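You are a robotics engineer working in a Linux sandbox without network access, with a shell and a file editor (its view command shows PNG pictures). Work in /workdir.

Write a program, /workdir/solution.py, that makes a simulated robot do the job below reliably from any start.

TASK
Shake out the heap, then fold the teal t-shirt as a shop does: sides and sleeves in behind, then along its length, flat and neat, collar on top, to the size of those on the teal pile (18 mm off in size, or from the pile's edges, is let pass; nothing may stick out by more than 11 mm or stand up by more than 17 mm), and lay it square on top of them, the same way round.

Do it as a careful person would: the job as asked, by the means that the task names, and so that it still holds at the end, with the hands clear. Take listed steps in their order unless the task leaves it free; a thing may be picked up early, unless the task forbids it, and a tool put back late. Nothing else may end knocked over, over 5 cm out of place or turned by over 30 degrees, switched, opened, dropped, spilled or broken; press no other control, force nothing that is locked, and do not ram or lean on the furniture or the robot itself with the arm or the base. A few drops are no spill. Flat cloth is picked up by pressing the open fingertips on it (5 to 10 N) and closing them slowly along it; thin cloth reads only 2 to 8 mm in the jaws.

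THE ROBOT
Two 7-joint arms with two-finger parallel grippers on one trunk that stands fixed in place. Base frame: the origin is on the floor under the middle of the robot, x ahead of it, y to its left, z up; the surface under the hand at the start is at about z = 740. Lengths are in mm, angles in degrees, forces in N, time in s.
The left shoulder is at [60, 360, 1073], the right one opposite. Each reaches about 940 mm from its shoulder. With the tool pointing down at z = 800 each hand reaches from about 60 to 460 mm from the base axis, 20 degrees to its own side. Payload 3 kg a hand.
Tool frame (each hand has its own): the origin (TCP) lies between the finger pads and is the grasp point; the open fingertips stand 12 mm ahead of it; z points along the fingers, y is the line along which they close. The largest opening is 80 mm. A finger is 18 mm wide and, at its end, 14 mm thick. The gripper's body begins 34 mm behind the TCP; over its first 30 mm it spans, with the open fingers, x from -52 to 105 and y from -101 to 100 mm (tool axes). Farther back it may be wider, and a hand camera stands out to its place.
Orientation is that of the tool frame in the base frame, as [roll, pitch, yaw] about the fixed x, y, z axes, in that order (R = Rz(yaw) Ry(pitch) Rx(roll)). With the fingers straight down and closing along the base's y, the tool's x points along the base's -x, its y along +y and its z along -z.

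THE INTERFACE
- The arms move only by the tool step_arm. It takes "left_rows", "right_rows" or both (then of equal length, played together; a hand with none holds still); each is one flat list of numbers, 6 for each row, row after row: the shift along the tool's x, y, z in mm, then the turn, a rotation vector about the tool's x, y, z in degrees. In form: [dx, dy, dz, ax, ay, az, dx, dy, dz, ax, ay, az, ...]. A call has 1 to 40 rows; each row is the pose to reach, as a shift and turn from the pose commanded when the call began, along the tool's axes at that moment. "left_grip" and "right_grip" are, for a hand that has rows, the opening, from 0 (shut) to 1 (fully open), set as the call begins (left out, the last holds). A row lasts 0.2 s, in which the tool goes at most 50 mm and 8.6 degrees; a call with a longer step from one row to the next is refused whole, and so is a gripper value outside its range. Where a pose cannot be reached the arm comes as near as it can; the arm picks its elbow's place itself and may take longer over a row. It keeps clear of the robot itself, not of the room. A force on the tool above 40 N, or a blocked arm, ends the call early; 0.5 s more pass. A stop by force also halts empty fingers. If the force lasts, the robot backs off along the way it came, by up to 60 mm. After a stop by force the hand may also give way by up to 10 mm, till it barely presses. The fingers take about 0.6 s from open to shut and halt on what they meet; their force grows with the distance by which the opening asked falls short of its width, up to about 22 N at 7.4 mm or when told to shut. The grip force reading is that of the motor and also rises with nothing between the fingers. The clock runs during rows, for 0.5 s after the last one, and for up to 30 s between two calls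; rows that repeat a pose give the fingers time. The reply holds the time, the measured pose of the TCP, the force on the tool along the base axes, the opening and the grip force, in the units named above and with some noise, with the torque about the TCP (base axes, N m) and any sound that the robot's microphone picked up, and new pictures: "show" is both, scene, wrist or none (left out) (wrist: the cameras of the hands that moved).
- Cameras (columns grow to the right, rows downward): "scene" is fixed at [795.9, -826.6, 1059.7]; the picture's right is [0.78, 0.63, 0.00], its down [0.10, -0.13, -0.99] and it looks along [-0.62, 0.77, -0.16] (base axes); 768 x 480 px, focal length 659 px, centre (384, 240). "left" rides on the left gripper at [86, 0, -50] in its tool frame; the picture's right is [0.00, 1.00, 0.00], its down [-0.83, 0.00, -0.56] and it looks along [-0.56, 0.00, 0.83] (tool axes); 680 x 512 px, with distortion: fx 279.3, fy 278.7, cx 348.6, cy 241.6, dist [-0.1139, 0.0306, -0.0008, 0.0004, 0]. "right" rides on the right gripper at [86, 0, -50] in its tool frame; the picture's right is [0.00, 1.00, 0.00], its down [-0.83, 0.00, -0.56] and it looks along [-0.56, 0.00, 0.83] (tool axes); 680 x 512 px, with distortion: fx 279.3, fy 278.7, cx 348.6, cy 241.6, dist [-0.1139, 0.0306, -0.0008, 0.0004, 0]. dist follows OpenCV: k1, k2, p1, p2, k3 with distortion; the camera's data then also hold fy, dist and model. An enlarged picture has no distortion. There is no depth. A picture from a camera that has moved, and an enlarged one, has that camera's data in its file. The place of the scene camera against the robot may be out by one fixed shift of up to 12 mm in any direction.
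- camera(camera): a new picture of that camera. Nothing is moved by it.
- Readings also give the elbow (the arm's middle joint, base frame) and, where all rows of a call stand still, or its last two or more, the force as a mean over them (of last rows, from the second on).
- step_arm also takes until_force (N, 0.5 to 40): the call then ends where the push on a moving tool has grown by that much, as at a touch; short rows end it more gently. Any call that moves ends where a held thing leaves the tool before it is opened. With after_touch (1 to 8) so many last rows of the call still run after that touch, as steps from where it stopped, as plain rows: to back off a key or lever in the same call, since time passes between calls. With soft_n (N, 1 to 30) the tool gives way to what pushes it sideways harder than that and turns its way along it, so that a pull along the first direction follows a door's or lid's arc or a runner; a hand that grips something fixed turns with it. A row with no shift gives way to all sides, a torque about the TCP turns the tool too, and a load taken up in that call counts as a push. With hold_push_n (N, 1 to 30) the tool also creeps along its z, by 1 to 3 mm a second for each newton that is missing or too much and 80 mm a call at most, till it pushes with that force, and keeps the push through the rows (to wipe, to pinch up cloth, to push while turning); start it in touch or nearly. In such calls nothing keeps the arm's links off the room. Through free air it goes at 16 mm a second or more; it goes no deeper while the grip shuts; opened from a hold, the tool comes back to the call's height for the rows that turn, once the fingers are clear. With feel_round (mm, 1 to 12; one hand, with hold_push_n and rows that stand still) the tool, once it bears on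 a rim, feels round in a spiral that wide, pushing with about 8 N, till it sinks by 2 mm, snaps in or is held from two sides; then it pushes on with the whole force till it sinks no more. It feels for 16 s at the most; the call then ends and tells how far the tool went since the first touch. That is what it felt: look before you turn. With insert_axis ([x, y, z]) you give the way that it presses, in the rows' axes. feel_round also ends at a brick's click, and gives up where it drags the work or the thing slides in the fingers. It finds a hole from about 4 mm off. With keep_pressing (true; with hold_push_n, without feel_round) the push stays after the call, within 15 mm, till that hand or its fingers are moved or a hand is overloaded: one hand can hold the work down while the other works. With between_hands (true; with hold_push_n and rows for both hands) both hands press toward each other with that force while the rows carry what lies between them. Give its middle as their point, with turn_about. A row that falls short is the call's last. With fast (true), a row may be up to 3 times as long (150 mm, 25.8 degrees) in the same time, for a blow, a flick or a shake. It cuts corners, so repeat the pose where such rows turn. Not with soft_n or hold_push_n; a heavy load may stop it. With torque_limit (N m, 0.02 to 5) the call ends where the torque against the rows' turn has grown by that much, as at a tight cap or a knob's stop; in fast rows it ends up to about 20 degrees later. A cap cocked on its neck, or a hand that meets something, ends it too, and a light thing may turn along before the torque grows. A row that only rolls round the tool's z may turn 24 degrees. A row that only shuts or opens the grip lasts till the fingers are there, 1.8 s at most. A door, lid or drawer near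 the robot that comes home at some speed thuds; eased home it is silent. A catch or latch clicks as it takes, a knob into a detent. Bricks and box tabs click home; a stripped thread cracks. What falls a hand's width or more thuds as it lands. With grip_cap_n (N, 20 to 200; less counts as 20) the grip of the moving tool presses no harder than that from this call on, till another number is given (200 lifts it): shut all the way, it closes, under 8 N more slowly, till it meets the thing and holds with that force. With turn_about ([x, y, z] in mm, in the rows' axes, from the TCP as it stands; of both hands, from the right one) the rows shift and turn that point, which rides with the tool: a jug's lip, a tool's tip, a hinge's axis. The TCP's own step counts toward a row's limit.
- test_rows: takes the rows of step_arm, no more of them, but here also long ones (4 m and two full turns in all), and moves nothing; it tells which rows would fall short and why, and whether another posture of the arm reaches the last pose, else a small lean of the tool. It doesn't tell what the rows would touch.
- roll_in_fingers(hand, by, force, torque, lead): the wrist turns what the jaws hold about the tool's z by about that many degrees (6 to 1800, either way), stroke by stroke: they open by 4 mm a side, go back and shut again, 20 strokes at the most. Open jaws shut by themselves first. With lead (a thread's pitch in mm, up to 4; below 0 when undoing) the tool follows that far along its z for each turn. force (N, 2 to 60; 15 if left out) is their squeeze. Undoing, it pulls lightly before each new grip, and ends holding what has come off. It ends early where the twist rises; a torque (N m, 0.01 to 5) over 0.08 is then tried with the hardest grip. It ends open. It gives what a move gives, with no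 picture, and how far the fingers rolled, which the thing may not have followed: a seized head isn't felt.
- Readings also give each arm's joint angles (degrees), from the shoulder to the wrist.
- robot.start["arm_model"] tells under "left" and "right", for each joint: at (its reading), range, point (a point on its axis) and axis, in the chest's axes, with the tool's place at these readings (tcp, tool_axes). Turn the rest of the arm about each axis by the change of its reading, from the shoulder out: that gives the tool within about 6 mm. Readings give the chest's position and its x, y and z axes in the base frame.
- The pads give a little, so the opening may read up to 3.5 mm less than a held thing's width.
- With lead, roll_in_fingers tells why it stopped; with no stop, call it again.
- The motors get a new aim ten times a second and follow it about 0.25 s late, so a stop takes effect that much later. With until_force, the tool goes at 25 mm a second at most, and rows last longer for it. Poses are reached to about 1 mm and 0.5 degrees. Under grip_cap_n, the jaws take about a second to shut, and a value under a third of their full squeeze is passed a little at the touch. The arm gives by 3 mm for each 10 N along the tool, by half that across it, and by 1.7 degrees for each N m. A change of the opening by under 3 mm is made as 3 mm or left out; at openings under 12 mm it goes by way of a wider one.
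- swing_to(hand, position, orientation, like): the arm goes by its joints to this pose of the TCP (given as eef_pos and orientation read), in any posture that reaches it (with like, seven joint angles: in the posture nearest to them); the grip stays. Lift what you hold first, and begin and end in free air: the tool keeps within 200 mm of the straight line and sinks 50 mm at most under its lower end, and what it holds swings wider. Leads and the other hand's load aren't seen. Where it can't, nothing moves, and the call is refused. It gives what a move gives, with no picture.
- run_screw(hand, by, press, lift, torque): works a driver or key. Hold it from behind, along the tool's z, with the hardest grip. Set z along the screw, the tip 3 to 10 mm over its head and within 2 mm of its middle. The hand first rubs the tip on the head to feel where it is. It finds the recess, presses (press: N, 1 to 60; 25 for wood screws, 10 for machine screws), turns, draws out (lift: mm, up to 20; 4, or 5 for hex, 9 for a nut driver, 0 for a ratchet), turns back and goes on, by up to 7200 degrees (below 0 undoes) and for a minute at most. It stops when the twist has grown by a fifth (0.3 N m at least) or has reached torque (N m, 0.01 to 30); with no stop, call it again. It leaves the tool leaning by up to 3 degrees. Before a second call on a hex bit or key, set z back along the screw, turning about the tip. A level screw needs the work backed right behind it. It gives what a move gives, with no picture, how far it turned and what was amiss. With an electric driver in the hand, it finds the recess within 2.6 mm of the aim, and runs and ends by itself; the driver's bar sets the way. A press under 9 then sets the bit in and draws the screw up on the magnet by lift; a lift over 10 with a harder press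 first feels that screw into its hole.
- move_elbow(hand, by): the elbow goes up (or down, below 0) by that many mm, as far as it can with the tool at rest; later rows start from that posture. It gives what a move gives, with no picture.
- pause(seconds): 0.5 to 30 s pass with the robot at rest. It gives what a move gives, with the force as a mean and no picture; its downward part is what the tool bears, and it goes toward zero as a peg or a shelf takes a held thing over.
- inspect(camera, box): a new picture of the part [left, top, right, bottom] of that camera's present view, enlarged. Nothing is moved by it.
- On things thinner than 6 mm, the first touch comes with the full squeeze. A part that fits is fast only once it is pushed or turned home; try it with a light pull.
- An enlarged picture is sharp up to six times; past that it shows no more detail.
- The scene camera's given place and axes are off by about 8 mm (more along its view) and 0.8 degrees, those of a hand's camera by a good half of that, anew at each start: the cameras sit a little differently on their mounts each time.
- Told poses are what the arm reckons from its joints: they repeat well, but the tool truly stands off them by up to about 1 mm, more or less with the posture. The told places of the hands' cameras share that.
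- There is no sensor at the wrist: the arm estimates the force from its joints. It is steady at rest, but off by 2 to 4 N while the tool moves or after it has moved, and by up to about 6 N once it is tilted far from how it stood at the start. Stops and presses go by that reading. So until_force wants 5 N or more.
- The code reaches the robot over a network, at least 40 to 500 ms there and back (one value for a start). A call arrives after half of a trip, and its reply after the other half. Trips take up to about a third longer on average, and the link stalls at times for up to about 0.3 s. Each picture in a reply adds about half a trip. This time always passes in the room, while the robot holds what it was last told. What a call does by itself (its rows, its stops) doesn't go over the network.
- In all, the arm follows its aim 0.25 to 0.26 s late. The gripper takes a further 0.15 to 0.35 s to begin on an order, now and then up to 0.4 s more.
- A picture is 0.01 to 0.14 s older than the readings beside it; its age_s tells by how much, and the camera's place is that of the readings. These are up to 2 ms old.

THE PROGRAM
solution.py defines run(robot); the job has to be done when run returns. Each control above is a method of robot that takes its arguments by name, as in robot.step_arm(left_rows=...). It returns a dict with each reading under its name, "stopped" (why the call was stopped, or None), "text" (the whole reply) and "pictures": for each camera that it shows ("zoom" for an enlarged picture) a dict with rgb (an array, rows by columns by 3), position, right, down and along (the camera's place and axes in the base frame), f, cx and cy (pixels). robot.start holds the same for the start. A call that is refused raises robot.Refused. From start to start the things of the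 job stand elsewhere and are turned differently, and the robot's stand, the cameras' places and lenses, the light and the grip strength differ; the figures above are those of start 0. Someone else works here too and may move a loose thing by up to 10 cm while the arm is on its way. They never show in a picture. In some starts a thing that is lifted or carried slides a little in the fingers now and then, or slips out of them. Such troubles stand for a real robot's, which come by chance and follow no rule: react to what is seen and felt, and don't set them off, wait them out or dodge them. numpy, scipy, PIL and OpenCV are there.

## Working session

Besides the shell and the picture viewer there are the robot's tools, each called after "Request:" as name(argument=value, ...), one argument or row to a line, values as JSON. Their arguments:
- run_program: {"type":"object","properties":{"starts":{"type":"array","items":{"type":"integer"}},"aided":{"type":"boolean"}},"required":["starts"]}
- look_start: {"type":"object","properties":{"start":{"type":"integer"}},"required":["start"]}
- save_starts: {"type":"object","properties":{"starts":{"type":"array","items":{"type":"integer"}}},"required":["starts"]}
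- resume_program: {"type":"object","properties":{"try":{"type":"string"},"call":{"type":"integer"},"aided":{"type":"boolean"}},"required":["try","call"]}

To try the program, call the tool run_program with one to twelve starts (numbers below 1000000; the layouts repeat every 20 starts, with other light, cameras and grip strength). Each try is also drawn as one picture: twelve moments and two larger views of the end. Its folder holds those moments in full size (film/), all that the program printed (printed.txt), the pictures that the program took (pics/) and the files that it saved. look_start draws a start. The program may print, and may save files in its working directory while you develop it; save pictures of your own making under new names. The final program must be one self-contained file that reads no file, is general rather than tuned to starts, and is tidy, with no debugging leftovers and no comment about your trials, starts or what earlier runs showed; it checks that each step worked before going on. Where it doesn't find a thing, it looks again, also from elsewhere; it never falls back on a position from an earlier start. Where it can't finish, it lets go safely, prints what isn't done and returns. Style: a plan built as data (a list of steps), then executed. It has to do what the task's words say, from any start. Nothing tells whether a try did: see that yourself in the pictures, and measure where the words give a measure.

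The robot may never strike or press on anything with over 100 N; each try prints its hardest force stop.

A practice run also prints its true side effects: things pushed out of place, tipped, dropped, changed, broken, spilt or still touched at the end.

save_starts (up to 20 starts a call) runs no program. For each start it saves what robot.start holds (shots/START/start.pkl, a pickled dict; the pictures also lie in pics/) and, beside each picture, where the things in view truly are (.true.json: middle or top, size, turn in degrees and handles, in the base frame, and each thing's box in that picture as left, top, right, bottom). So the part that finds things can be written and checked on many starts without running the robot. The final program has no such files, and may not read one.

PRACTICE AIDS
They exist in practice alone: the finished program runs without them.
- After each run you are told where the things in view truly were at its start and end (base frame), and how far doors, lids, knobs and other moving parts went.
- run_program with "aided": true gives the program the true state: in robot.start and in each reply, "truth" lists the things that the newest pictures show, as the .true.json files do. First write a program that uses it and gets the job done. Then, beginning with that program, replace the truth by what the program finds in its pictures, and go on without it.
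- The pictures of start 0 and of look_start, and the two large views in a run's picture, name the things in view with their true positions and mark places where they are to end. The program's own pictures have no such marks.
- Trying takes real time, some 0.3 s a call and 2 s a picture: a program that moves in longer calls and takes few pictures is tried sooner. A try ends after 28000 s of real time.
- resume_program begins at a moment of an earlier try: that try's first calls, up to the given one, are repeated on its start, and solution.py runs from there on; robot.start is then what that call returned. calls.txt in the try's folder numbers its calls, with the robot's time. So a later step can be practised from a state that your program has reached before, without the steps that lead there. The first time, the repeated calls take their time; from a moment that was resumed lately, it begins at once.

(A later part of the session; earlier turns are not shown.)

```bash
cd /workdir && cat src/f/d_job.py
```

```text
# ------------------------------------------------------------------------------------------------ the job

MID = 25.0                                        # y of the line on which the shirt is laid out
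PILE_TOP, PILE_LENGTH, PILE_WIDTH = 781.0, 244.0, 215.0
FOLD_LINE = ((0, 480), (99, 103))                 # from the hem, from the middle line; narrower at the hem, to hide it
ACROSS = {h: -90 * SIDE[h] for h in HANDS}        # yaws with the jaws closing along x
ALONG = {h: 0 for h in HANDS}                     # yaws with the jaws closing along y
PARK = {h: ((630, 480 * SIDE[h], 1030), down(-30 * SIDE[h])) for h in HANDS}
ELSEWHERE = ((500, -450, 1250), (470, -100, 1330), (450, -700, 1200))
SURVEY = ((470, 330, 1300, 0, -17, 0), (520, 480, 1080, -55, 0, 0), (480, 330, 1120, 0, 20, 0),
          (560, 220, 1080, 45, -5, 0), (500, 330, 1100, 0, -5, 25))


def half_width(station):
    return np.interp(station, *FOLD_LINE)


def course(pile, goal):
    """Places of the pile on a smooth way to a goal, along which it only ever slides sideways."""
    aside = (goal.middle - pile.middle) @ left_of(pile.up)
    if abs(aside) < 150:
        goal = pile._replace(middle=pile.middle + aside * left_of(pile.up))
    s, far = np.sign(aside), np.linalg.norm(goal.middle - pile.middle)
    way = CubicHermiteSpline([0, 1], [pile.middle, goal.middle], [1.1 * s * far * left_of(b.up) for b in (pile, goal)])
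    return [pile._replace(middle=way(k), up=-s * left_of(unit(way(k, 1))))
            for k in np.linspace(0, 1, int(far / 15) + 2)]


def nudged(box, along, across, turn):
    """A rectangle shifted and turned in its own axes."""
    angle = heading(box.up)
    return box._replace(middle=box.middle + (along, across) @ frame(angle), up=toward(angle + turn))


def overhang(patch, box):
    """How far cloth reaches beyond each of the four edges of a rectangle."""
    spans = (patch.rim - box.middle) @ frame(heading(box.up)).T
    return np.r_[spans.max(0), -spans.min(0)] - np.tile((box.length / 2, box.width / 2), 2)


def close_to(a, b, mm, deg):
    return np.linalg.norm(a.middle - b.middle) < mm and abs(wrap(heading(a.up) - heading(b.up))) < deg


class Job:
    def __init__(self, robot):
        self.robot, self.arms = robot, Arms(robot)
        self.mounts = {h: np.zeros(6) for h in HANDS}
        self.shirt = self.body = None             # the shirt as last seen, and its measures as it lay open
        self.packet = None                        # the rectangle round the folded shirt
        self.pile = self.home = None              # where the pile stands, and where it belongs while it is away
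        self.pile_height = PILE_TOP - 6           # the height at which the pile's outline shows
        self.arms.note(robot.start)  # dev

    # -------------------------------------------------------------------------------------------- looking

    def see(self, h, z):
        reply = self.robot.camera(camera=h)
        self.arms.note(reply)  # dev
        return patches(remount(reply["pictures"][h], self.mounts[h]), z)

    def seek(self, what, pick, z, where, pitch=-17):
        """Look from one place, then from others, till pick finds something among the pieces of teal cloth."""
        for view in [(where, down(0, pitch))] + [(p, down(0, -17)) for p in ELSEWHERE]:
            self.arms.travel({"right": view, "left": PARK["left"]})
            found = pick(self.see("right", z))
            if found:
                return found
        raise Trouble(f"the {what} is nowhere to be seen")

    def shirt_among(self, found):
        return next((p for p in found if np.linalg.norm(p.middle - self.pile.middle) > 130), None)

    def pile_among(self, found):
        return min(found, key=lambda p: np.linalg.norm(p.middle - self.pile.middle), default=None)

    def look(self, z=TABLE + 4, where=(470, MID, 1330)):
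        self.shirt = self.seek("shirt", self.shirt_among, z, where)
        dump(sys._getframe(1).f_code.co_name.replace("_", ""), self.shirt, truth=self.arms.truth)  # dev
        return self.shirt

    def over_pile(self, pick):
        return self.seek("pile", pick, self.pile_height, at(self.pile.middle + (50, 0), 1100), -25)

    def measure_pile(self):
        self.pile = self.over_pile(lambda found: found and as_pile(self.pile_among(found)))
        log("PILE", self.pile.middle.round(1), round(heading(self.pile.up), 1), self.arms.boxes)  # dev

    def measure_packet(self, middle, up):
        box = self.packet = box_of(self.look(TABLE + 18, at(middle - 60 * up, 1180)), up)
        log("PACKET", box.middle.round(), round(heading(box.up), 1), round(box.length), round(box.width), round(self.shirt.area / box.length / box.width, 2), overhang(self.shirt, box).round().tolist())  # dev
        require(212 < box.length < 246 and 192 < box.width < 226,
                f"the packet measures {box.length:.0f} x {box.width:.0f} mm")
        require(overhang(self.shirt, box).max() < 8, "a part sticks out of the packet")
        require(self.shirt.shows_print and (self.shirt.pink.mean(0) - box.middle) @ box.up > box.length / 2 - 148,
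                "the collar does not reach the packet's end")

    def follow_pile(self, pictures):
        """Cloth that is drawn over the pile may take its top shirt along; the hands' cameras see its near end."""
        cloth = [p.points for h in HANDS for p in patches(remount(pictures[h], self.mounts[h]), PILE_TOP - 3)]
        require(cloth, "the pile is not under the hands")
        s, t = frame(heading(self.pile.up)) @ (np.vstack(cloth) - self.pile.middle).T
        shift = np.percentile(s[np.abs(t) < 80], 0.2) + PILE_LENGTH / 2 - 11
        log("FOLLOW", round(shift, 1))  # dev
        self.pile = nudged(self.pile, np.clip(shift, -35, 5), 0, 0)

    def check_top(self, slack):
        """The shirt must lie front up on the pile, the same way round, with its edges near the pile's."""
        top = self.over_pile(self.pile_among)
        box, over = as_pile(top), overhang(top, self.pile._replace(length=PILE_LENGTH, width=PILE_WIDTH))
        dump("laid" if slack else "smooth", top, truth=self.arms.truth)  # dev
        log("OUTLINE", "laid" if slack else "smooth", over.round(1).tolist(), self.arms.boxes)  # dev
        require(box and close_to(box, self.pile, 25, 10), "the shirt does not lie square on the pile")
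        require(-17 - slack < over.min() and over.max() < 14 + slack and np.abs(over[:2] + over[2:]).max() < 18 + slack,
                f"the shirt's edges lie {over.round().tolist()} mm outside the pile's")

    # -------------------------------------------------------------------------------------------- handling

    def holding(self, hands):
        require(all(map(self.arms.holds, hands)), "the shirt slipped out")

    def pinch(self, grasps, opening=48.0, follow=None, top=TABLE, above=100):
        """Press the open fingertips on the cloth and shut them. grasps: hand -> (place, orientation).

        follow gives each hand a shift for the time in which it shuts. Tells whether all hands have cloth."""
        A = self.arms
        A.move({h: [(at(q, top + above), R), (at(q, top + 22), R)] for h, (q, R) in grasps.items()}, opening=opening)
        A.move({h: (None, None) for h in grasps}, hold=4, hold_push_n=6)
        heights = {h: A.pose(h)[0][2] - TABLE for h in grasps}
        bare = [h for h in grasps if heights[h] < 13.6]
        if bare:                                  # a fingertip stands on the table itself
            A.move({h: (at(A.aim[h][0], TABLE + 15.3), None) for h in bare})
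        push = {"hold_push_n": 6} if min(heights.values()) > 14.5 else {"until_force": 30}
        ends = {h: A.aim[h][0] + at(follow[h] if follow else (0, 0), 0) for h in grasps}
        reply = A.move({h: (q, None) for h, q in ends.items()}, step=4, opening=0, **push)
        if reply["stopped"] or max(map(A.width, grasps)) > 22:
            A.move({h: (at(q, max(A.aim[h][0][2], TABLE + 14.5)), None) for h, q in ends.items()}, hold=3, opening=0)
        return all(map(A.holds, grasps))

    def pinch_edges(self, edges, yaws, depth, **heights):
        """Sweep edges into the jaws with the outer fingers. edges: hand -> (point on the edge, outward direction)."""
        for deep, margin in ((depth, 7.0), (depth + 10, 0.0), (depth + 25, -10.0)):
            opening = deep + margin
            grasps = {h: (q + (margin - opening / 2) * out, closing(out, yaws[h])) for h, (q, out) in edges.items()}
            if self.pinch(grasps, opening, {h: -out * opening / 2 for h, (_, out) in edges.items()}, **heights):
                return
            log("MISSED edge")  # dev
            edges = {h: edge for h, edge in edges.items() if not self.arms.holds(h)}
            self.let_go(edges, 40, 40)
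        raise Trouble("the edge did not come into the jaws")

    def pinch_tips(self, shirt, tips, inset=15):
        """Take hold just inside points of the shirt's outline. tips: hand -> point."""
        yaws = ALONG
        if len(tips) == 2:
            yaws = {h: -60 * SIDE[h] - (90 - heading(tips["left"] - tips["right"])) / 2 for h in HANDS}
        outs = {h: shirt.outward(tip) for h, tip in tips.items()}
        for deep in (inset, inset + 25):
            if self.pinch({h: (tips[h] - deep * out, closing(left_of(out), yaws[h])) for h, out in outs.items()}):
                return
            log("MISSED tip")  # dev
            self.let_go(tips, 48)
        raise Trouble("the cloth did not come into the jaws")

    def let_go(self, hands, opening=80, rise=70):
        self.arms.move({h: [(None, None)] * 6 + [self.arms.shifted(h, 0, 0, rise)] for h in hands}, opening=opening)

    def set_down(self, h):
        """Carry the shirt by one hand to a free part of the table and leave it there."""
        A, y = self.arms, 380 if self.home else 50
        A.travel({other(h): PARK[other(h)]})
        A.move({h: [(at(A.aim[h][0], 1150), None), ((430, y, 1350), down()), ((570, y + 150, 800), down())]})
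        self.let_go([h])

    def clear(self):
        """Lay down what the hands still hold, and draw them back."""
        A = self.arms
        A.aim = {h: A.pose(h) for h in HANDS}
        carrying = [h for h in HANDS if A.holds(h) and A.aim[h][0][2] > 860][:1]
        moves = [partial(self.let_go, [h for h in HANDS if h not in carrying], rise=0)]
        moves += [partial(self.set_down, h) for h in carrying]
        moves += [partial(A.travel, {h: PARK[h]}) for h in HANDS]
        for move in moves:
            try:
                move()
            except (Trouble, self.robot.Refused) as trouble:
                print("while drawing back:", trouble)
                log("CLEAR", trouble)  # dev

    def shake(self, hands):
        A = self.arms
        forth, back = (50, 30), (-50, -10)
        swings = ((0, 0), forth, back, back, forth, forth, back, back, (40, 20), (0, 0))
        A.play({h: [(A.aim[h][0] + (dx, 0, dz), A.aim[h][1]) for dx, dz in swings] for h in hands}, fast=True)
        self.holding(hands)

    def take_tail(self, h, shake=False):
        """Hang the shirt from one hand, draw it out along the table, and take its far end with the other."""
        A, o, s = self.arms, other(h), SIDE[h]
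        aside = ((400, -s * 480, 1150), down())
        A.move({o: aside, h: [A.shifted(h, 0, 0, 120), ((430, -s * 50, 1350), down())]})
        if shake:
            self.shake([h])
        A.move({h: [((450, -s * 100, 1260), down()), ((480, s * 380, 790), down())],
                o: [aside, ((480, -s * 150, 1300), down(0, -17))]}, hold=1)
        self.holding([h])
        shirt = self.shirt_among(self.see(o, TABLE + 4))
        require(shirt, "the shirt's far end is not in view")
        dump("tail", shirt, [shirt.farthest(A.pose(h)[0])], A.truth)  # dev
        self.pinch_tips(shirt, {o: shirt.farthest(A.pose(h)[0])}, 12)

    def spread(self, span, hang, end, over_edge=False):
        """Lift the shirt with both hands, stretch it, shake it, and draw it out on the table up to x = end.

        span is a safe distance for the hands, hang how far the shirt reaches below them. With over_edge, its
        free end starts out below the table's near edge, which sweeps it flat."""
        A = self.arms
        turn = 90 - heading(A.aim["left"][0] - A.aim["right"][0])
        yaws = {h: np.clip(yaw_of(h, *A.aim[h]) + turn, *sorted((50 * SIDE[h], -150 * SIDE[h]))) for h in HANDS}
        z = TABLE + hang + 60

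        def both(apart, *way):
            return {h: [((x, MID + SIDE[h] * apart / 2, height), down(yaws[h])) for x, height in way] for h in HANDS}

        A.move({h: [A.shifted(h, 0, 0, 60)] + way for h, way in both(span, (430, z)).items()})
        A.move(both(span + 140, (430, z)), step=5, until_force=5)
        span = A.pose("left")[0][1] - A.pose("right")[0][1] - 14
        A.move(both(span, (430, z)))
        self.shake(HANDS)
        if over_edge:
            way = [(215, z)] * 3 + [(225, z - 110), (330, z - 150), (end - 50, TABLE + 71), (end, TABLE + 44)]
        else:
            start = max(end - hang - 60, 265)
            way = [(start, z)] * 2 + [(start, z - 35), (end - 50, TABLE + 60), (end, TABLE + 22)]
        A.move(both(span, *way), step=40)
        self.let_go(HANDS, 48)

    def spread_by_corners(self, h, shake=False):
        """With the shirt in one hand, work to two far corners of it and spread it by those."""
        self.take_tail(h, shake)
        self.let_go([h])
        self.take_tail(other(h), shake)
        self.spread(430, 350, 700)

    def spread_by_hem(self, shirt, corners):
        across = unit(corners["left"] - corners["right"])
        up = left_of(across) * np.sign(left_of(across) @ (shirt.middle - corners["left"]))
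        edges = {}
        for h, corner in corners.items():
            out = SIDE[h] * across
            edges[h] = (shirt.edge(shirt.edge(corner - 40 * out + 20 * up, out) - 12 * out, -up), -up)
        self.pinch_edges(edges, {h: ACROSS[h] + heading(across) - 90 for h in HANDS}, 17)
        self.spread(260, 490, 745, over_edge=True)

    def slide_pile(self, way, slant):
        """Push the pile along a way with the open right fingers against its side, then measure where it stands."""
        A = self.arms
        s = np.sign((way[-1].middle - way[0].middle) @ left_of(way[0].up))
        reach, z = (11, TABLE + 17.3) if slant else (9, TABLE + 16)

        def beside(pile, gap=0):
            inward = s * left_of(pile.up)
            place = pile.middle - (PILE_WIDTH / 2 + reach + gap) * inward
            return at(place, z), lean(down(90 + heading(pile.up)), inward, slant)

        p, R = beside(way[0], 30)
        A.move({"right": [(at(p, 900), R), (at(p, 835), R)]}, opening=80)
        require(not A.move({"right": (p, R)}, step=20, until_force=12)["stopped"], "something lies beside the pile")
        stuck = 0
        while A.move({"right": [beside(pile) for pile in way]}, step=17, until_force=15)["stopped"]:
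            gain = int(np.argmin([np.linalg.norm(beside(pile)[0] - A.aim["right"][0]) for pile in way]))
            way, stuck = way[gain:], 0 if gain else stuck + 1
            self.pile = way[0]
            A.move({"right": beside(self.pile, 15)})
            require(stuck < 4, "the pile would not slide")
        self.pile = way[-1]
        A.move({"right": beside(self.pile, 25)})
        self.measure_pile()

    def make_room(self):
        """Get the shirt clear of the pile, and the pile back in its place."""
        self.pile_height = PILE_TOP - 6
        for _ in range(3):
            found = self.seek("pile", list, TABLE + 20, ELSEWHERE[1])
            cloth = self.shirt_among(found) or found[0]
            dump("room", cloth, truth=self.arms.truth)  # dev
            if np.linalg.norm(cloth.rim - self.pile.middle, axis=1).min() > 210:
                return self.return_pile()
            self.arms.travel({"right": PARK["right"]})
            tip = cloth.extreme(toward(60))
            if np.linalg.norm(tip - self.pile.middle) > 240:
                self.pinch_tips(cloth, {"left": tip})
            else:
                require(self.pinch({"left": (self.pile.middle, down())}, top=PILE_TOP + 20), "the shirt won't come off")
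            self.set_down("left")
        raise Trouble("the shirt would not come clear of the pile")

    # -------------------------------------------------------------------------------------------- steps

    def calibrate(self):
        shots = [(h, self.robot.start["pictures"][h]) for h in HANDS]
        for x, y, z, yaw, pitch, roll in SURVEY:
            views = {h: ((x, s * y, z), down(s * yaw, pitch, s * roll)) for h, s in SIDE.items()}
            shots += [(h, picture) for h, picture in self.arms.move(views, hold=1, show="wrist")["pictures"].items()]
        self.mounts = mount_errors(shots)

    def find_pile(self):
        self.pile = self.seek("pile", lambda found: next(filter(None, map(as_pile, found)), None),
                              self.pile_height, (500, -500, 1250), -20)
        self.measure_pile()

    def shake_out(self):
        A = self.arms
        heap = self.look(TABLE + 50, (480, -300, 1150))
        A.move({"right": [(at(heap.middle, 950), down()), (at(heap.middle, TABLE + 70), down())]})
        A.move({"right": (None, None)}, opening=0)
        A.move({"right": ((480, -250, 1180), down())})
        self.shake(["right"])
        self.spread_by_corners("right")

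    def lay_out(self):
        """Take the shirt by ever better holds till it lies open, face down, its collar toward the robot."""
        if self.home:
            self.make_room()
        hold, allowance = None, 0
        for count in range(12):
            shirt = self.look()
            body = self.body = Body(shirt)
            log("STATE", hold or "diagonal", "area", shirt.area, body.info, body.open, "print", shirt.shows_print)  # dev
            if body.open and shirt.shows_print:
                hold, points = "cuff", [body.cuffs["right"]]
            elif body.open and body.shortfall <= allowance:
                return
            elif body.open and body.length > 470:
                hold, points = "hem", body.corners.values()
            elif body.square and hold == "hem":
                hold, points = "sleeves", body.cuffs.values()
            elif hold == "failed" and count % 2:
                hold, points = "tip", [shirt.extreme(toward(180 + 70 * count))]
            else:
                hold, points = next_hold(shirt)
            allowance += 12 * (body.open and not shirt.shows_print)       # some creases will not come out
            log("   next", hold, np.round(list(points)).tolist())  # dev
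            try:
                self.open_by(hold, list(points))
            except Trouble as trouble:
                print(f"opening the shirt by its {hold}: {trouble}")
                log("TROUBLE", trouble)  # dev
                self.clear()
                hold = "failed"
        raise Trouble("the shirt would not lie flat")

    def open_by(self, hold, points):
        if hold == "hem":
            self.spread_by_hem(self.shirt, by_hand(points))
        elif hold == "sleeves":
            self.pinch_tips(self.shirt, by_hand(points))
            self.spread(380, 410, 725)
        elif hold == "cuff":                      # the hands change sleeves, which turns the shirt over
            self.pinch_tips(self.shirt, {"left": points[0]})
            self.take_tail("left")
            self.spread(430, 350, 700)
        else:
            h = "left" if points[0][1] > 0 else "right"
            self.pinch_tips(self.shirt, {h: points[0]})
            self.spread_by_corners(h, shake=True)

    def fold_side(self, side, second=False):
        """The hand of that side takes the hem's corner, the other one the cuff."""
        A, shirt, body, near = self.arms, self.shirt, self.body, other(side)
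        up, out = body.up, body.out[side]
        along = np.arange(40, body.length - 70, 20.0)

        def excess(cloth, way):
            return vec([(cloth.edge(body.hem + s * up, way) - body.hem) @ way for s in along]) - half_width(along)

        first = np.polyfit(along, excess(shirt, -out), 1) if second else (0, 0)
        lines = {h: body.hem + s * up + (half_width(s) - np.clip(np.polyval(first, s), -9, 9)) * out
                 for h, s in ((side, 15), (near, body.length - 110))}
        corner = shirt.edge(shirt.edge(body.hem + 100 * up + 140 * out, -up) + 14 * up, out)
        cuff = shirt.edge(shirt.extreme(out + 0.2 * up) - 4 * up - 50 * out, out)
        A.move({side: (at(corner, 900), down()), near: ((460, MID + SIDE[near] * 100, 870), down())})
        self.pinch_edges({side: (corner, out), near: (cuff, out)}, ALONG, 15, above=55)

        def arc(h):
            """Not quite a half turn about the fold line. The cuff's hand leans away from the other arm."""
            p = A.aim[h][0]
            radius = (p[:2] - lines[h]) @ out + 1
            for angle in np.linspace(0, 163, 13)[1:]:
                (c, s), duck = toward(angle), (h == near) * np.interp(angle, (0, 30, 95, 150), (0, 1, 1, 0))
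                place = at(p[:2] - radius * (1 - c) * out, p[2] + 0.85 * radius * s + (TABLE + 24 - p[2]) * angle / 180)
                yield place, lean(lean(closing(out, ALONG[h]), out, 25 * duck), (1, 0), 6 * duck)

        A.move({h: list(arc(h)) for h in lines}, step=30)
        self.let_go(HANDS, 50)
        A.move({near: [((490, SIDE[near] * 220, 890), down()), ((620, SIDE[near] * 330, 1030), None)]})
        off = excess(self.look(TABLE + 7), out)
        log("FOLD", side, off.round().tolist(), round(((self.shirt.rim - body.hem) @ out).max()))  # dev
        require(np.abs(off).max() < 17 and ((self.shirt.rim - body.hem) @ out).max() < 122, "the fold is off its line")

    def fold_length(self):
        """Roll the collar's half over the hem's, so low that the sleeves stay where they lie."""
        A, strip = self.arms, self.shirt
        middle, up, length, width = box_of(strip, self.body.up)
        log("STRIP", middle.round(), round(heading(up), 1), round(length), round(width))  # dev
        log("   widths", [round((strip.edge(middle + k * up, left_of(up)) - strip.edge(middle + k * up, -left_of(up))) @ left_of(up)) for k in range(-210, 211, 35)])  # dev
        require(455 < length < 505 and 190 < width < 225, f"the strip measures {length:.0f} x {width:.0f} mm")
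        shoulders = {h: strip.edge(middle - s * 86 * left_of(up), up) for h, s in SIDE.items()}
        self.pinch_edges({h: (q, up) for h, q in shoulders.items()}, ACROSS, 27)

        def roll(h):
            """To the hand's mirror image, and further by a share of the cloth that is bunched in its jaws."""
            p = A.aim[h][0][:2]
            travel = 2 * (p - middle) @ up + 0.3 * (shoulders[h] - p) @ up
            heights = ((0.02, 45), (0.125, 120), (0.85, 120), (0.96, 50), (1, 34))
            return [(at(p - share * travel * up, TABLE + z), None) for share, z in heights]

        A.move({h: roll(h) for h in HANDS}, step=30)
        stroke = ((0, 0), (0, 0), (8, 0), (16, 0), (24, 0), (32, 0), (32, 70))
        A.move({h: [A.shifted(h, *(-k * up), z) for k, z in stroke] for h in HANDS}, opening=30)
        self.measure_packet(middle - 120 * up, -up)

    def fetch_pile(self):
        """Slide the pile up to the packet's fold, leaving a gap for the fingers."""
        if self.home:
            self.return_pile()
        self.measure_pile()
        self.home = self.pile
        middle, up, length, _ = self.packet
        goal = self.pile._replace(middle=middle - (length / 2 + 35 + PILE_LENGTH / 2) * up, up=up)
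        self.slide_pile(course(self.pile, nudged(goal, 2, 0, -5)), 0)
        log("COURSE", goal.middle.round(), round(heading(goal.up), 1))  # dev
        require(close_to(self.pile, goal, 18, 12), "the pile did not come up to the shirt")

    def lay_on_pile(self):
        """Lift the packet's fold and draw it over the pile.

        Its open end trails, which keeps the sides folded in; the rest hangs, so that it does not tug at the pile."""
        A, apart, deep = self.arms, 79, 25
        self.pile = nudged(self.pile, 0, 3, 0)    # pushing left the lower shirt, which widens the outline, aside
        self.measure_packet(self.packet.middle, self.packet.up)
        middle, up, length, _ = self.packet
        self.pinch_edges({h: (self.shirt.edge(middle + s * apart * left_of(up), -up), -up) for h, s in SIDE.items()},
                         ACROSS, deep, top=TABLE + 8)

        def over(*way):
            """Poses over the pile, from pairs of the distance still to go and the height."""
            return {h: [(at(nudged(self.pile, (deep - length) / 2 - 6 + ahead, s * apart, 0).middle, PILE_TOP + height),
                         closing(self.pile.up, ACROSS[h])) for ahead, height in way] for h, s in SIDE.items()}

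        A.move({h: [A.shifted(h, 0, 0, 70)] + poses for h, poses in over((240, 110)).items()}, step=30)
        self.holding(HANDS)
        self.follow_pile(A.move(over((165, 150), (122, 150), (70, 115)), step=20, hold=1, show="wrist")["pictures"])
        A.move(over((35, 72), (0, 28)), step=20, hold=1)
        self.holding(HANDS)
        self.let_go(HANDS, 64)
        self.pile_height = PILE_TOP + 14
        A.move({h: A.shifted(h, 90, 60 * s, 40) for h, s in SIDE.items()})
        self.check_top(slack=4)

    def pat_flat(self):
        pile, rows = self.pile, []
        R = closing(left_of(pile.up), 0)
        for k, s in enumerate((-100, -70, -40, -10, 20, 50, 78, 102)):
            for t in (29, -29) if k % 2 else (-58, 58):
                q = pile.middle + s * pile.up + t * left_of(pile.up)
                rows += [(at(q, PILE_TOP + z), R) for z in (61, 61, 24, 24, 24, 61, 61)]
        self.arms.move({"right": (rows[0][0] + (0, 0, 30), R)}, opening=44)
        self.arms.move({"right": rows}, step=30)
        self.check_top(slack=0)

    def return_pile(self):
        """Slide the pile back to where it stood; the fingers lean in under the shirt's overhang."""
        for _ in range(3):
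            self.measure_pile()
            if abs((self.home.middle - self.pile.middle) @ left_of(self.pile.up)) > 15:
                self.slide_pile(course(self.pile, nudged(self.home, -6, -3, 3)), 30)
            log("HOME", self.home.middle.round(), round(heading(self.home.up), 1))  # dev
            if close_to(self.pile, self.home, 35, 20):
                self.home = None
                dump("done", self.over_pile(self.pile_among), truth=self.arms.truth)  # dev
                log("OUTLINE done", [], self.arms.boxes)  # dev
                return
        raise Trouble("the pile is not back in its place")


# ------------------------------------------------------------------------------------------------ the plan

Step = namedtuple("Step", "name act redo_from", defaults=[None])
LAY_OUT, RETURN = "lay the shirt out face down", "slide the pile back"
PLAN = [
    Step("calibrate the hand cameras", Job.calibrate),
    Step("find the pile", Job.find_pile),
    Step("shake out the heap", Job.shake_out, LAY_OUT),
    Step(LAY_OUT, Job.lay_out),
    Step("fold one side in", partial(Job.fold_side, side="left"), LAY_OUT),
    Step("fold the other side in", partial(Job.fold_side, side="right", second=True), LAY_OUT),
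    Step("fold the shirt along its length", Job.fold_length, LAY_OUT),
    Step("slide the pile near", Job.fetch_pile),
    Step("lay the shirt on the pile", Job.lay_on_pile, LAY_OUT),
    Step("pat it flat", Job.pat_flat, LAY_OUT),
    Step(RETURN, Job.return_pile),
]
SETBACKS, PATIENCE = 6, 1800                      # how often steps are done again, and until what time in s


def attempt(job, name, act):
    try:
        act(job)
        return True
    except (Trouble, job.robot.Refused, ValueError, IndexError) as trouble:   # the last two: a shape defies measuring
        print(f"{name}: {trouble}")
        log("FAILED", name, trouble)  # dev
        job.clear()
        return False


def run(robot):
    """Work through the plan. A step that fails is done again, from the step it names if it names one."""
    job, names = Job(robot), [step.name for step in PLAN]
    k = setbacks = 0
    while k < len(PLAN):
        step = PLAN[k]
        if attempt(job, step.name, step.act):
            k += 1
        elif setbacks < SETBACKS and job.arms.last["time"] < PATIENCE:
            k, setbacks = names.index(step.redo_from or step.name), setbacks + 1
        else:
            break
    for act in (Job.return_pile, Job.make_room):
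        if job.home:
            attempt(job, RETURN, act)
    job.clear()
    undone = [name for name in names[k:] if name != RETURN or job.home]
    print("not done: " + "; ".join(undone) if undone else "the shirt lies folded on the pile")
```

View /workdir/tmp/m.png

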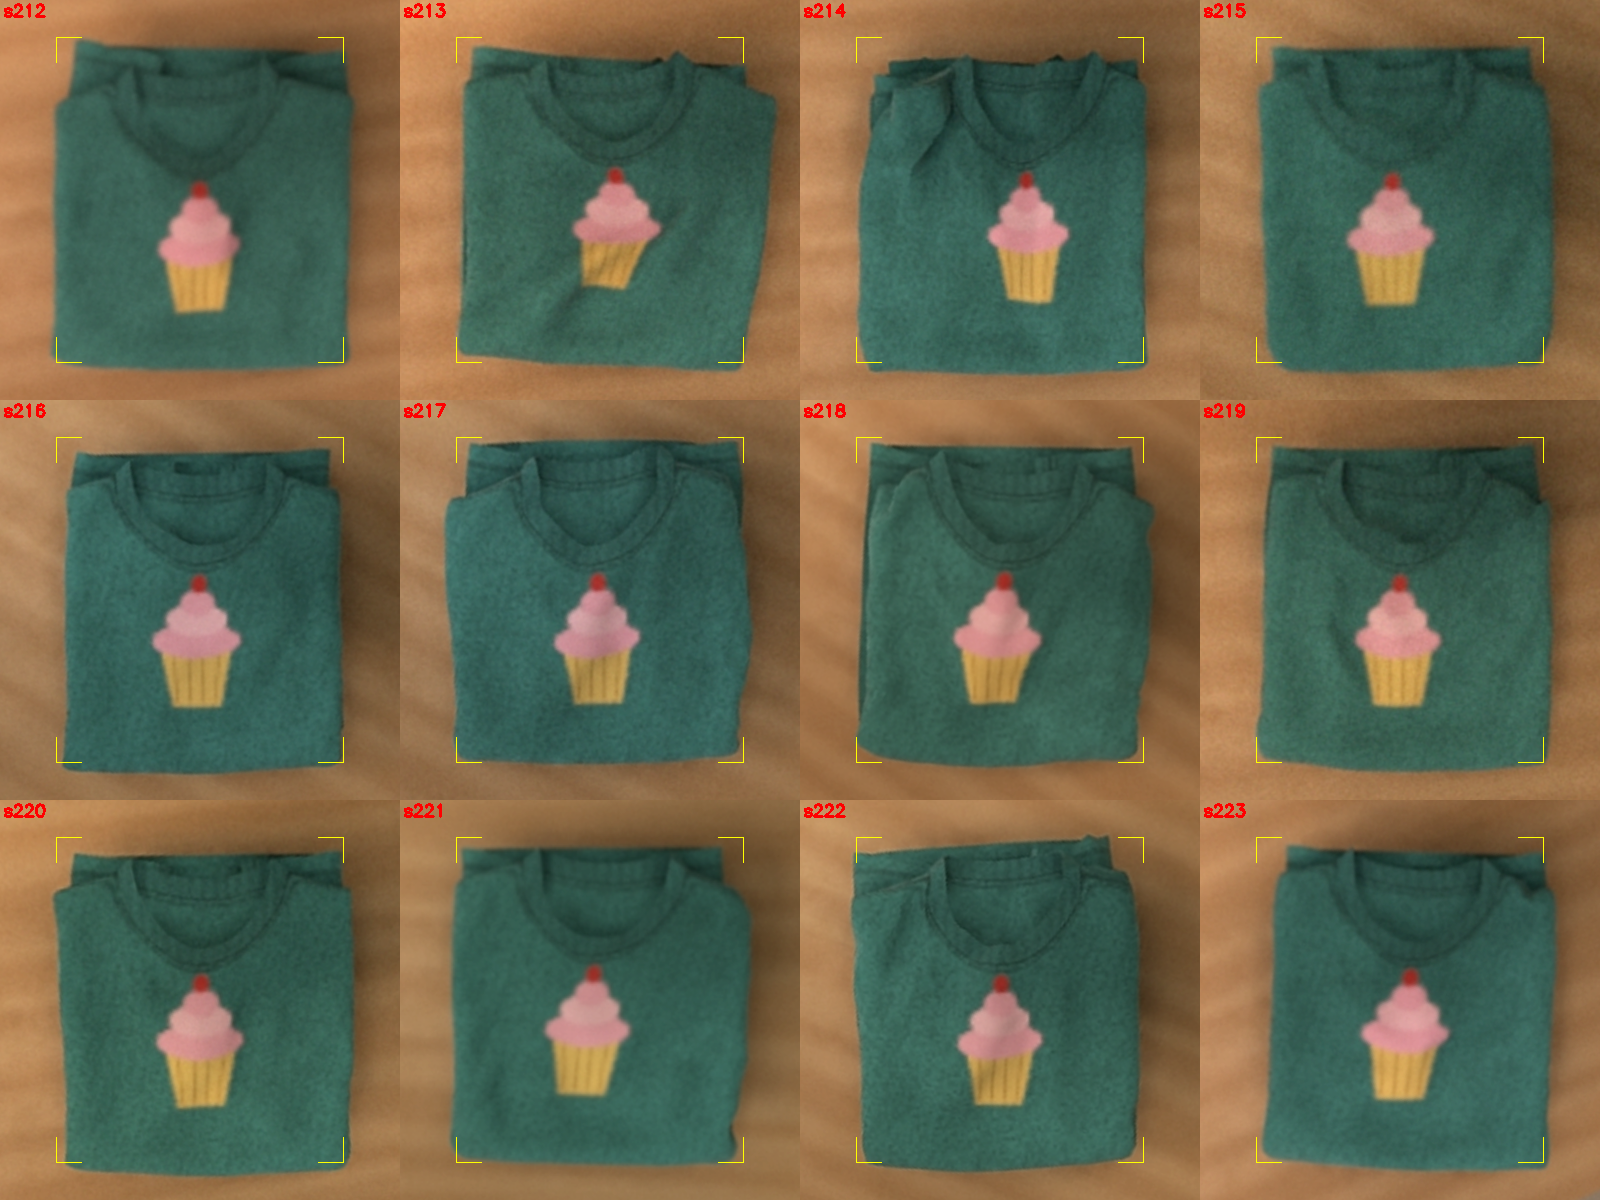

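```bash
cd /workdir && cat src/f/a_arms.py src/f/b_vision.py
```

```text
"""Shakes out the teal t-shirt, folds it as a shop does and lays it on the teal pile.

The shirt is opened in the air and laid face down. Both sides are folded in, then the collar is folded over to the hem.
The packet is lifted by its fold and drawn onto the pile. That takes two hands and only the right one reaches the
pile, so the pile is slid up to the packet for it and slid back afterwards.

Lengths are in mm, angles in degrees, places in the base frame. A pose is a pair (place, rotation matrix).
"""
from collections import namedtuple
from functools import lru_cache, partial
from itertools import combinations

import cv2
import numpy as np
from scipy import ndimage as ndi
from scipy.interpolate import CubicHermiteSpline
from scipy.optimize import least_squares
from scipy.spatial.transform import Rotation as Rot

HANDS = ("left", "right")
SIDE = {"left": 1, "right": -1}
SHOULDER = {h: np.array([60.0, 360.0 * SIDE[h]]) for h in HANDS}
TABLE = 740.0
# dev{
import json, sys, time
T0 = time.time()


def log(*a):
    with open("log.txt", "a") as f:
        print(*a, file=f)


def caller():
    f = sys._getframe(1)
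    while f.f_code.co_name in ("play", "move", "travel", "report", "swing"):
        f = f.f_back
    return f"{f.f_code.co_name}:{f.f_lineno - f.f_code.co_firstlineno}"
# dev}


class Trouble(Exception):
    """A step did not come out as it should."""


class FellShort(Trouble):
    """A hand did not reach its pose."""


def require(good, complaint):
    if not good:
        raise Trouble(complaint)


# ------------------------------------------------------------------------------------------------ geometry

def vec(*a):
    return np.array(a if len(a) > 1 else a[0], float)


def at(xy, z):
    return vec(xy[0], xy[1], z)


def unit(v):
    return vec(v) / np.linalg.norm(v)


def left_of(u):
    return vec(-u[1], u[0])


def toward(deg):
    return vec(np.cos(np.radians(deg)), np.sin(np.radians(deg)))


def heading(v):
    return float(np.degrees(np.arctan2(v[1], v[0])))


def wrap(deg, centre=0.0, period=360.0):
    return (deg - centre + period / 2) % period - period / 2 + centre


def rot(axis, deg):
    return Rot.from_rotvec(np.radians(deg) * unit(axis)).as_matrix()


def down(yaw=0.0, pitch=0.0, roll=0.0):
    """The tool's orientation with the fingers down; at a yaw of 0 they close along y."""
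    return rot((0, 0, 1), yaw) @ rot((0, 1, 0), -pitch) @ rot((1, 0, 0), roll) @ np.diag([-1.0, 1.0, -1.0])


def closing(direction, near):
    """Fingers down and closing along a direction, at the yaw nearest to the given one."""
    return down(wrap(heading(direction) - 90, near, 180))


def lean(R, direction, deg):
    """Lean the fingertips toward a level direction."""
    return rot(np.cross(at(direction, 0), (0, 0, 1)), deg) @ R


def yaw_of(h, p, R):
    """The yaw of a pose, counted within half a turn of the middle of the wrist's range."""
    axis = np.cross(R[:, 2], (0, 0, -1))
    if np.linalg.norm(axis) > 1e-6:
        R = rot(axis, np.degrees(np.arccos(np.clip(-R[2, 2], -1, 1)))) @ R
    return wrap(heading(-R[:, 0]), heading(vec(p)[:2] - SHOULDER[h]) - 45 * SIDE[h])


def other(h):
    return "left" if h == "right" else "right"


def by_hand(points):
    return dict(zip(HANDS, sorted(points, key=lambda q: -q[1])))


# ------------------------------------------------------------------------------------------------ arms

class Arms:
    """Moves the hands through poses that are given in the base frame."""

    def __init__(self, robot):
        self.robot = robot
        self.last = robot.start
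        self.aim = {h: self.pose(h) for h in HANDS}
        self.shut = {h: False for h in HANDS}
        self.truth = self.boxes = None  # dev
        self.n = 0  # dev

    def pose(self, h):
        turn = Rot.from_euler("xyz", self.last[h + "_orientation"], degrees=True)
        return vec(self.last[h + "_eef_pos"]), turn.as_matrix()

    def width(self, h):
        return self.last[h + "_gripper_width"]

    def holds(self, h):
        return self.shut[h] and self.width(h) > 0.5

    def shifted(self, h, *shift):
        return self.aim[h][0] + shift, None

    def path(self, goals, step=45.0, turn=8.0, hold=0):
        """Cut straight ways through each hand's poses into rows. None stands for a place or turn that stays."""
        goals = {h: g if isinstance(g, list) else [g] for h, g in goals.items()}
        paths = {h: [self.aim[h]] for h in goals}
        for k in range(max(map(len, goals.values()))):
            legs, n = {}, 1
            for h, poses in goals.items():
                (p0, R0), (p, R) = paths[h][-1], poses[min(k, len(poses) - 1)]
                ends = [(p0, R0), (p0 if p is None else vec(p), R0 if R is None else R)]
                yaws = [yaw_of(h, *end) for end in ends]
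                tilts = [Rot.from_matrix(end[1] @ down(y).T).as_rotvec() for end, y in zip(ends, yaws)]
                angle = np.hypot(yaws[1] - yaws[0], np.degrees(np.linalg.norm(tilts[1] - tilts[0])))
                angle *= 1 + 0.25 * min(1.0, max(map(np.linalg.norm, tilts)))
                n = max(n, int(np.ceil(max(np.linalg.norm(ends[1][0] - p0) / step, angle / turn))))
                legs[h] = [np.r_[end[0], tilt, y] for end, tilt, y in zip(ends, tilts, yaws)]
            for h, (a, b) in legs.items():
                paths[h] += [(x[:3], Rot.from_rotvec(x[3:6]).as_matrix() @ down(x[6]))
                             for x in np.linspace(a, b, n + 1)[1:]]
        return {h: poses[1:] + poses[-1:] * hold for h, poses in paths.items()}

    def rows(self, h, poses):
        p0, R0 = self.aim[h]
        rows = [np.r_[R0.T @ (p - p0), Rot.from_matrix(R0.T @ R).as_rotvec(degrees=True)] for p, R in poses]
        return np.round(rows, 2).ravel().tolist()

    def settle(self, h, goal, undisturbed):
        """Reckon the pose that the arm now aims at, from the pose asked and the pose read."""
        p, R = self.pose(h)
        force = vec(self.last[h + "_force"])
        if np.linalg.norm(force) > 4:
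            p -= 0.2 * force
        turn = Rot.from_matrix(goal[1].T @ R).as_rotvec()
        if np.linalg.norm(turn) < np.radians(2):
            R = goal[1] @ Rot.from_rotvec(0.25 * turn).as_matrix()
            if undisturbed and np.linalg.norm(p - goal[0]) < 5:
                p = goal[0] + 0.6 * (p - goal[0])
        self.aim[h] = (p, R)

    def play(self, paths, opening=None, tries=3, **options):
        """Run rows, with the jaws at an opening in mm. A stop is trouble unless the rows are meant to touch."""
        pressing = "hold_push_n" in options
        n = len(next(iter(paths.values())))
        size = int(np.ceil(n / np.ceil(n / 40)))
        for i in range(0, n, size):
            part = {h: poses[i:i + size] for h, poses in paths.items()}
            args = {h + "_rows": self.rows(h, poses) for h, poses in part.items()}
            if opening is not None:
                args.update({h + "_grip": opening / 80 for h in part})
                self.shut.update({h: opening == 0 for h in part})
            self.last = self.robot.step_arm(**args, **options)
            stopped = self.last["stopped"]
            self.report(part, tries)  # dev
            for h, poses in part.items():
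                self.settle(h, poses[-1], not stopped and not pressing)
            if stopped and (pressing or "until_force" in options):
                break
            if stopped:
                raise Trouble(stopped)
            off = np.max([[np.linalg.norm(p - self.pose(h)[0]) for p, _ in part[h]] for h in part], axis=0)
            if off[-1] > 15 and not pressing:
                if not tries:
                    raise FellShort("a hand did not get there")
                k = min(i + int(off.argmin()) + 1, n - 1)
                return self.play(self.path({h: poses[k:] for h, poses in paths.items()}), opening, tries - 1, **options)
        return self.last

    def move(self, goals, step=45.0, turn=8.0, hold=0, **options):
        return self.play(self.path(goals, step, turn, hold), **options)

    def swing(self, h, p, R):
        """Go to a pose by the joints, ending with the elbow upright."""
        swivel = -SIDE[h] * heading(vec(p)[:2] - SHOULDER[h])
        upright = [swivel, 0, 0, 110, 0, 70, swivel + SIDE[h] * yaw_of(h, p, R)]
        try:
            self.last = self.robot.swing_to(hand=h, position=vec(p).tolist(), like=upright,
                                            orientation=Rot.from_matrix(R).as_euler("xyz", degrees=True).tolist())
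        except self.robot.Refused:
            log("SWING refused", h)  # dev
            return
        self.report({h: [(vec(p), R)]}, 3, "SWING")  # dev
        self.aim[h] = self.pose(h)

    def travel(self, goals, twist=25, opening=80):
        """Bring empty hands to poses in free air, with the elbows no further aside than by this twist."""
        try:
            self.move({h: [(at(self.aim[h][0], max(self.aim[h][0][2], min(900, p[2]))), None), (p, R)]
                       for h, (p, R) in goals.items()}, hold=1, opening=opening, tries=1)
        except FellShort:
            for h, goal in goals.items():
                self.swing(h, *goal)
        for h, goal in goals.items():
            for _ in range(2):
                if abs(self.last[h + "_joint angles"][2]) > twist:
                    self.swing(h, *goal)
    # dev{

    def note(self, r):
        self.n += 1
        for t in (r.get("truth") or []):
            if t.get("name") == "teal t-shirt":
                self.truth = t
        boxes = [(t["centre"], t["yaw"] + 90, t["tilt"]) for t in (r.get("truth") or []) if t.get("name", "").startswith("folded")]
        if boxes:
            self.boxes = boxes

    def report(self, part, tries, extra=""):
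        r = self.last
        self.note(r)
        s = f"#{self.n} {caller()} {extra}{'SHORT' * (tries in (0, 2))} t={r['time']:.1f} wall={time.time() - T0:.0f} stop={r['stopped']}"
        for h in part:
            goal = part[h][-1]
            p, R = self.pose(h)
            s += (f"\n   {h[0]} p={r[h + '_eef_pos']} err={np.linalg.norm(p - goal[0]):.1f}/{np.degrees(Rot.from_matrix(R.T @ goal[1]).magnitude()):.1f} F={r[h + '_force']} w={r[h + '_gripper_width']} q={[round(x) for x in r[h + '_joint angles']]}")
        log(s, *[l for l in r["text"].split("\n") if not l.startswith(("time", "left", "right", "chest", "stopped", "stops"))])
    # dev}


# ------------------------------------------------------------------------------------------------ hand cameras

def axes_of(picture):
    return np.column_stack([picture["right"], picture["down"], picture["along"]])


def remount(picture, error):
    """The picture with its camera shifted and turned in the camera's own axes."""
    R = axes_of(picture)
    right, below, along = (R @ Rot.from_rotvec(error[3:], degrees=True).as_matrix()).T
    return dict(picture, position=picture["position"] + R @ error[:3], right=right, down=below, along=along)


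def lens_of(picture):
    K = vec((picture["f"], 0, picture["cx"]), (0, picture.get("fy", picture["f"]), picture["cy"]), (0, 0, 1))
    return K, vec(picture.get("dist", np.zeros(5)))


def sight_lines(picture, pixels):
    flat = cv2.undistortPointsIter(np.float64(pixels).reshape(-1, 1, 2), *lens_of(picture), None, None,
                                   (cv2.TERM_CRITERIA_COUNT, 20, 0))
    rays = np.column_stack([flat.reshape(-1, 2), np.ones(len(flat))])
    return rays / np.linalg.norm(rays, axis=1, keepdims=True)


def mount_errors(shots):
    """How each hand camera sits on its mount, from sight lines that must meet. shots: pairs (hand, picture)."""
    sift = cv2.SIFT_create(1200, contrastThreshold=0.02, enable_precise_upscale=True)
    marks = {}
    for i, (_, picture) in enumerate(shots):
        keys, looks = sift.detectAndCompute(cv2.cvtColor(picture["rgb"], cv2.COLOR_RGB2GRAY), None)
        if len(keys) >= 8:
            marks[i] = (sight_lines(picture, [k.pt for k in keys]), looks)
    pairs = []
    for i, j in combinations(marks, 2):
        matches = cv2.BFMatcher().knnMatch(marks[i][1], marks[j][1], k=2)
        good = [m for m, n in matches if m.distance < 0.75 * n.distance]
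        if len(good) >= 8:
            pairs.append((i, j, marks[i][0][[m.queryIdx for m in good]], marks[j][0][[m.trainIdx for m in good]]))

    def cameras(x):
        errors = x.reshape(-1, 6)
        return [remount(picture, errors[HANDS.index(h)] + own) for (h, picture), own in zip(shots, errors[2:])]

    def misses(cams, i, j, a, b):
        a, b = a @ axes_of(cams[i]).T, b @ axes_of(cams[j]).T
        base, normal = cams[j]["position"] - cams[i]["position"], np.cross(a, b)
        sine = np.linalg.norm(normal, axis=1) + 1e-9
        da, db = (np.sum(np.cross(base, ray) * normal, 1) / sine ** 2 for ray in (b, a))
        usable = (sine > 0.1) & (np.minimum(da, db) > 200) & (np.maximum(da, db) < 1500)
        return np.degrees(normal @ base / sine / np.hypot(da, db)), usable

    def cost(x, kept):
        cams = cameras(x)
        return np.concatenate([x / spread] + [misses(cams, *pair)[0] / 0.08 for pair in kept])

    spread = np.r_[np.tile([3, 3, 7, 0.3, 0.3, 0.3], 2), np.tile(np.repeat([0.6, 0.08], 3), len(shots))]
    x = np.zeros(len(spread))
    for gate in (2.0, 0.5, 0.3):
        cams, kept = cameras(x), []
        for i, j, a, b in pairs:
            miss, usable = misses(cams, i, j, a, b)
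            good = np.flatnonzero(usable & (np.abs(miss) < gate))
            if len(good) >= 5:
                good = good[::1 + len(good) // 60]
                kept.append((i, j, a[good], b[good]))
        require(len(kept) >= 5, "the pictures have too little in common")
        x = least_squares(cost, x, args=(kept,), loss="soft_l1", x_scale=spread, ftol=1e-4).x
    log("calibration", len(kept), sum(len(k[2]) for k in kept), x[:12].round(2).tolist())  # dev
    return dict(zip(HANDS, x.reshape(-1, 6)))


# ------------------------------------------------------------------------------------------------ seeing cloth

MAP_CORNER, MAP_CELLS, CELL = vec(950, 700), (400, 900), 2.0
TEAL = vec(0.58, 1, 0.89)                         # the shirts' red, green and blue in white light


def to_xy(cells):
    return MAP_CORNER - CELL * np.asarray(cells, float)


def to_cells(xy):
    return np.moveaxis((MAP_CORNER - xy) / CELL, -1, 0)


def plan_view(picture, z):
    """The table as it looks from straight above, true for things at height z."""
    xy = to_xy(np.moveaxis(np.indices(MAP_CELLS), 0, -1))
    local = (np.dstack([xy, np.full(MAP_CELLS, z)]) - picture["position"]) @ axes_of(picture)
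    x, y = local[..., 0] / local[..., 2], local[..., 1] / local[..., 2]
    K, (k1, k2, p1, p2, k3) = lens_of(picture)
    r2 = x * x + y * y
    gain = 1 + k1 * r2 + k2 * r2 ** 2 + k3 * r2 ** 3
    u = K[0, 0] * (x * gain + 2 * p1 * x * y + p2 * (r2 + 2 * x * x)) + K[0, 2]
    v = K[1, 1] * (y * gain + 2 * p2 * x * y + p1 * (r2 + 2 * y * y)) + K[1, 2]
    u = np.where((local[..., 2] > 0) & (r2 < 3.5), u, -1e4)
    return cv2.remap(picture["rgb"], u.astype("f4"), v.astype("f4"), cv2.INTER_LINEAR)


class Patch:
    """A piece of teal cloth as it shows from above. The print on a shirt's front has its pink part uppermost."""

    def __init__(self, mask, teal, pink):
        self.mask = mask
        self.points = to_xy(np.argwhere(mask))
        rim = max(cv2.findContours(mask.astype("u1"), cv2.RETR_EXTERNAL, cv2.CHAIN_APPROX_NONE)[0], key=len)
        self.rim = to_xy(rim[:, 0, ::-1])
        self.middle = self.points.mean(0)
        self.area = len(self.points) * CELL ** 2
        self.pink = to_xy(np.argwhere(mask & pink))
        self.print = to_xy(np.argwhere(mask & ~teal))
        self.shows_print = len(self.pink) * CELL ** 2 > 250 and len(self.print) > 0

    def covers(self, xy):
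        return ndi.map_coordinates(self.mask.astype("f4"), to_cells(xy), order=1) > 0.5

    def edge(self, start, direction, limit=400):
        """The last point of the cloth on a ray."""
        ray = start + np.arange(0, limit, 0.5)[:, None] * direction
        on = np.flatnonzero(self.covers(ray))
        return ray[on[-1]] if len(on) else start

    def extreme(self, direction):
        return self.rim[np.argmax(self.rim @ direction)]

    def farthest(self, origin):
        return self.rim[np.argmax(np.linalg.norm(self.rim - origin[:2], axis=1))]

    def outward(self, tip):
        distance = np.linalg.norm(self.points - tip, axis=1)
        return unit(tip - self.points[distance < distance.min() + 45].mean(0))


def teal_in(image, contrast):
    r, g, b = np.moveaxis(image, -1, 0)
    return ndi.binary_opening((g - r > contrast * (g + r) + 2) & (g > 0.85 * b))


def patches(picture, z):
    """The pieces of teal cloth in a picture, the largest first. Their own colour tells the camera's cast."""
    image = cv2.GaussianBlur(plan_view(picture, z).astype("f4"), (0, 0), 0.7)
    Patch.image = plan_view(picture, z)  # dev
    greenish = image[teal_in(image, 0.05)]
    if len(greenish) < 500:
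        return []
    cast = np.median(greenish, 0) / TEAL
    image /= np.clip(cast / cast[1], 0.85, 1.25)
    teal, (r, g, b) = teal_in(image, 0.11), np.moveaxis(image, -1, 0)
    pink = (r - g > 0.06 * (r + g)) & (b > 0.86 * g) & (r > 1.5 * TEAL[0] * cast[1] + 30)
    pink = ndi.binary_opening(pink, iterations=2)
    pink = ndi.binary_propagation(pink & ndi.binary_dilation(teal, iterations=4), mask=pink)
    pink &= ndi.binary_dilation(teal, iterations=18)
    whole = teal | (ndi.binary_dilation(pink, iterations=2) & ndi.binary_closing(teal | pink, iterations=3))
    labels, _ = ndi.label(ndi.binary_fill_holes(whole))
    sizes = np.bincount(labels.ravel(), teal.ravel())[1:] * CELL ** 2
    return [Patch(labels == 1 + k, teal, pink) for k in np.argsort(-sizes) if sizes[k] > 8000]


Box = namedtuple("Box", "middle up length width")


def box_of(patch, up):
    """The rectangle round a folded shirt that lies about along this direction."""
    up = unit(up)
    for _ in range(3):
        s, t = patch.points @ up, patch.points @ left_of(up)
        stations = np.linspace(s.min() + 25, s.max() - 45, 12)
        slices = [t[np.abs(s - k) < 4] for k in stations]
        slope = np.polyfit(stations, [(across.min() + across.max()) / 2 for across in slices], 1)[0]
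        up = unit(up + slope * left_of(up))
    s, t = np.percentile(patch.points @ up, [0.5, 99.8]), np.percentile(patch.points @ left_of(up), [0.7, 99.3])
    return Box(s.mean() * up + t.mean() * left_of(up), up, np.ptp(s) + 3, np.ptp(t) + 3)


def as_pile(patch):
    """The rectangle round a folded shirt with its front up, pointing to the collar; None for any other cloth."""
    if patch.shows_print and patch.area > 35000:
        box = box_of(patch, patch.pink.mean(0) - patch.print.mean(0))
        log("   as_pile", box.middle.round(1), round(heading(box.up), 1), round(box.length), round(box.width), round(patch.area / box.length / box.width, 2))  # dev
        if 210 < box.length < 275 and 185 < box.width < 250 and patch.area > 0.86 * box.length * box.width:
            return box
    return None
# dev{


NSAVE = [0]


def dump(name, patch, pts=(), truth=None):
    px = lambda q: tuple(int(round(x)) for x in to_cells(vec(q)[:2])[::-1])
    im = patch.image.copy()
    cv2.imwrite(f"raw{NSAVE[0]:02d}_{name}.png", im[..., ::-1])
    cv2.drawContours(im, cv2.findContours(patch.mask.astype("u1"), cv2.RETR_EXTERNAL, cv2.CHAIN_APPROX_NONE)[0], -1, (255, 255, 0), 1)
    for q in pts:
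        cv2.circle(im, px(q), 3, (255, 0, 0), -1)
    if truth:
        for q, s in zip(truth["own_corners"] + [truth["neck"]], ("H1", "H2", "S1", "S2", "N")):
            cv2.drawMarker(im, px(q), (255, 255, 255), 0, 5)
            cv2.putText(im, s, tuple(int(x) + 4 for x in px(q)), 0, 0.4, (255, 255, 255))
        json.dump(truth, open(f"dbg{NSAVE[0]:02d}_{name}.json", "w"))
    cv2.imwrite(f"dbg{NSAVE[0]:02d}_{name}.png", im[..., ::-1])
    NSAVE[0] += 1
# dev}
```

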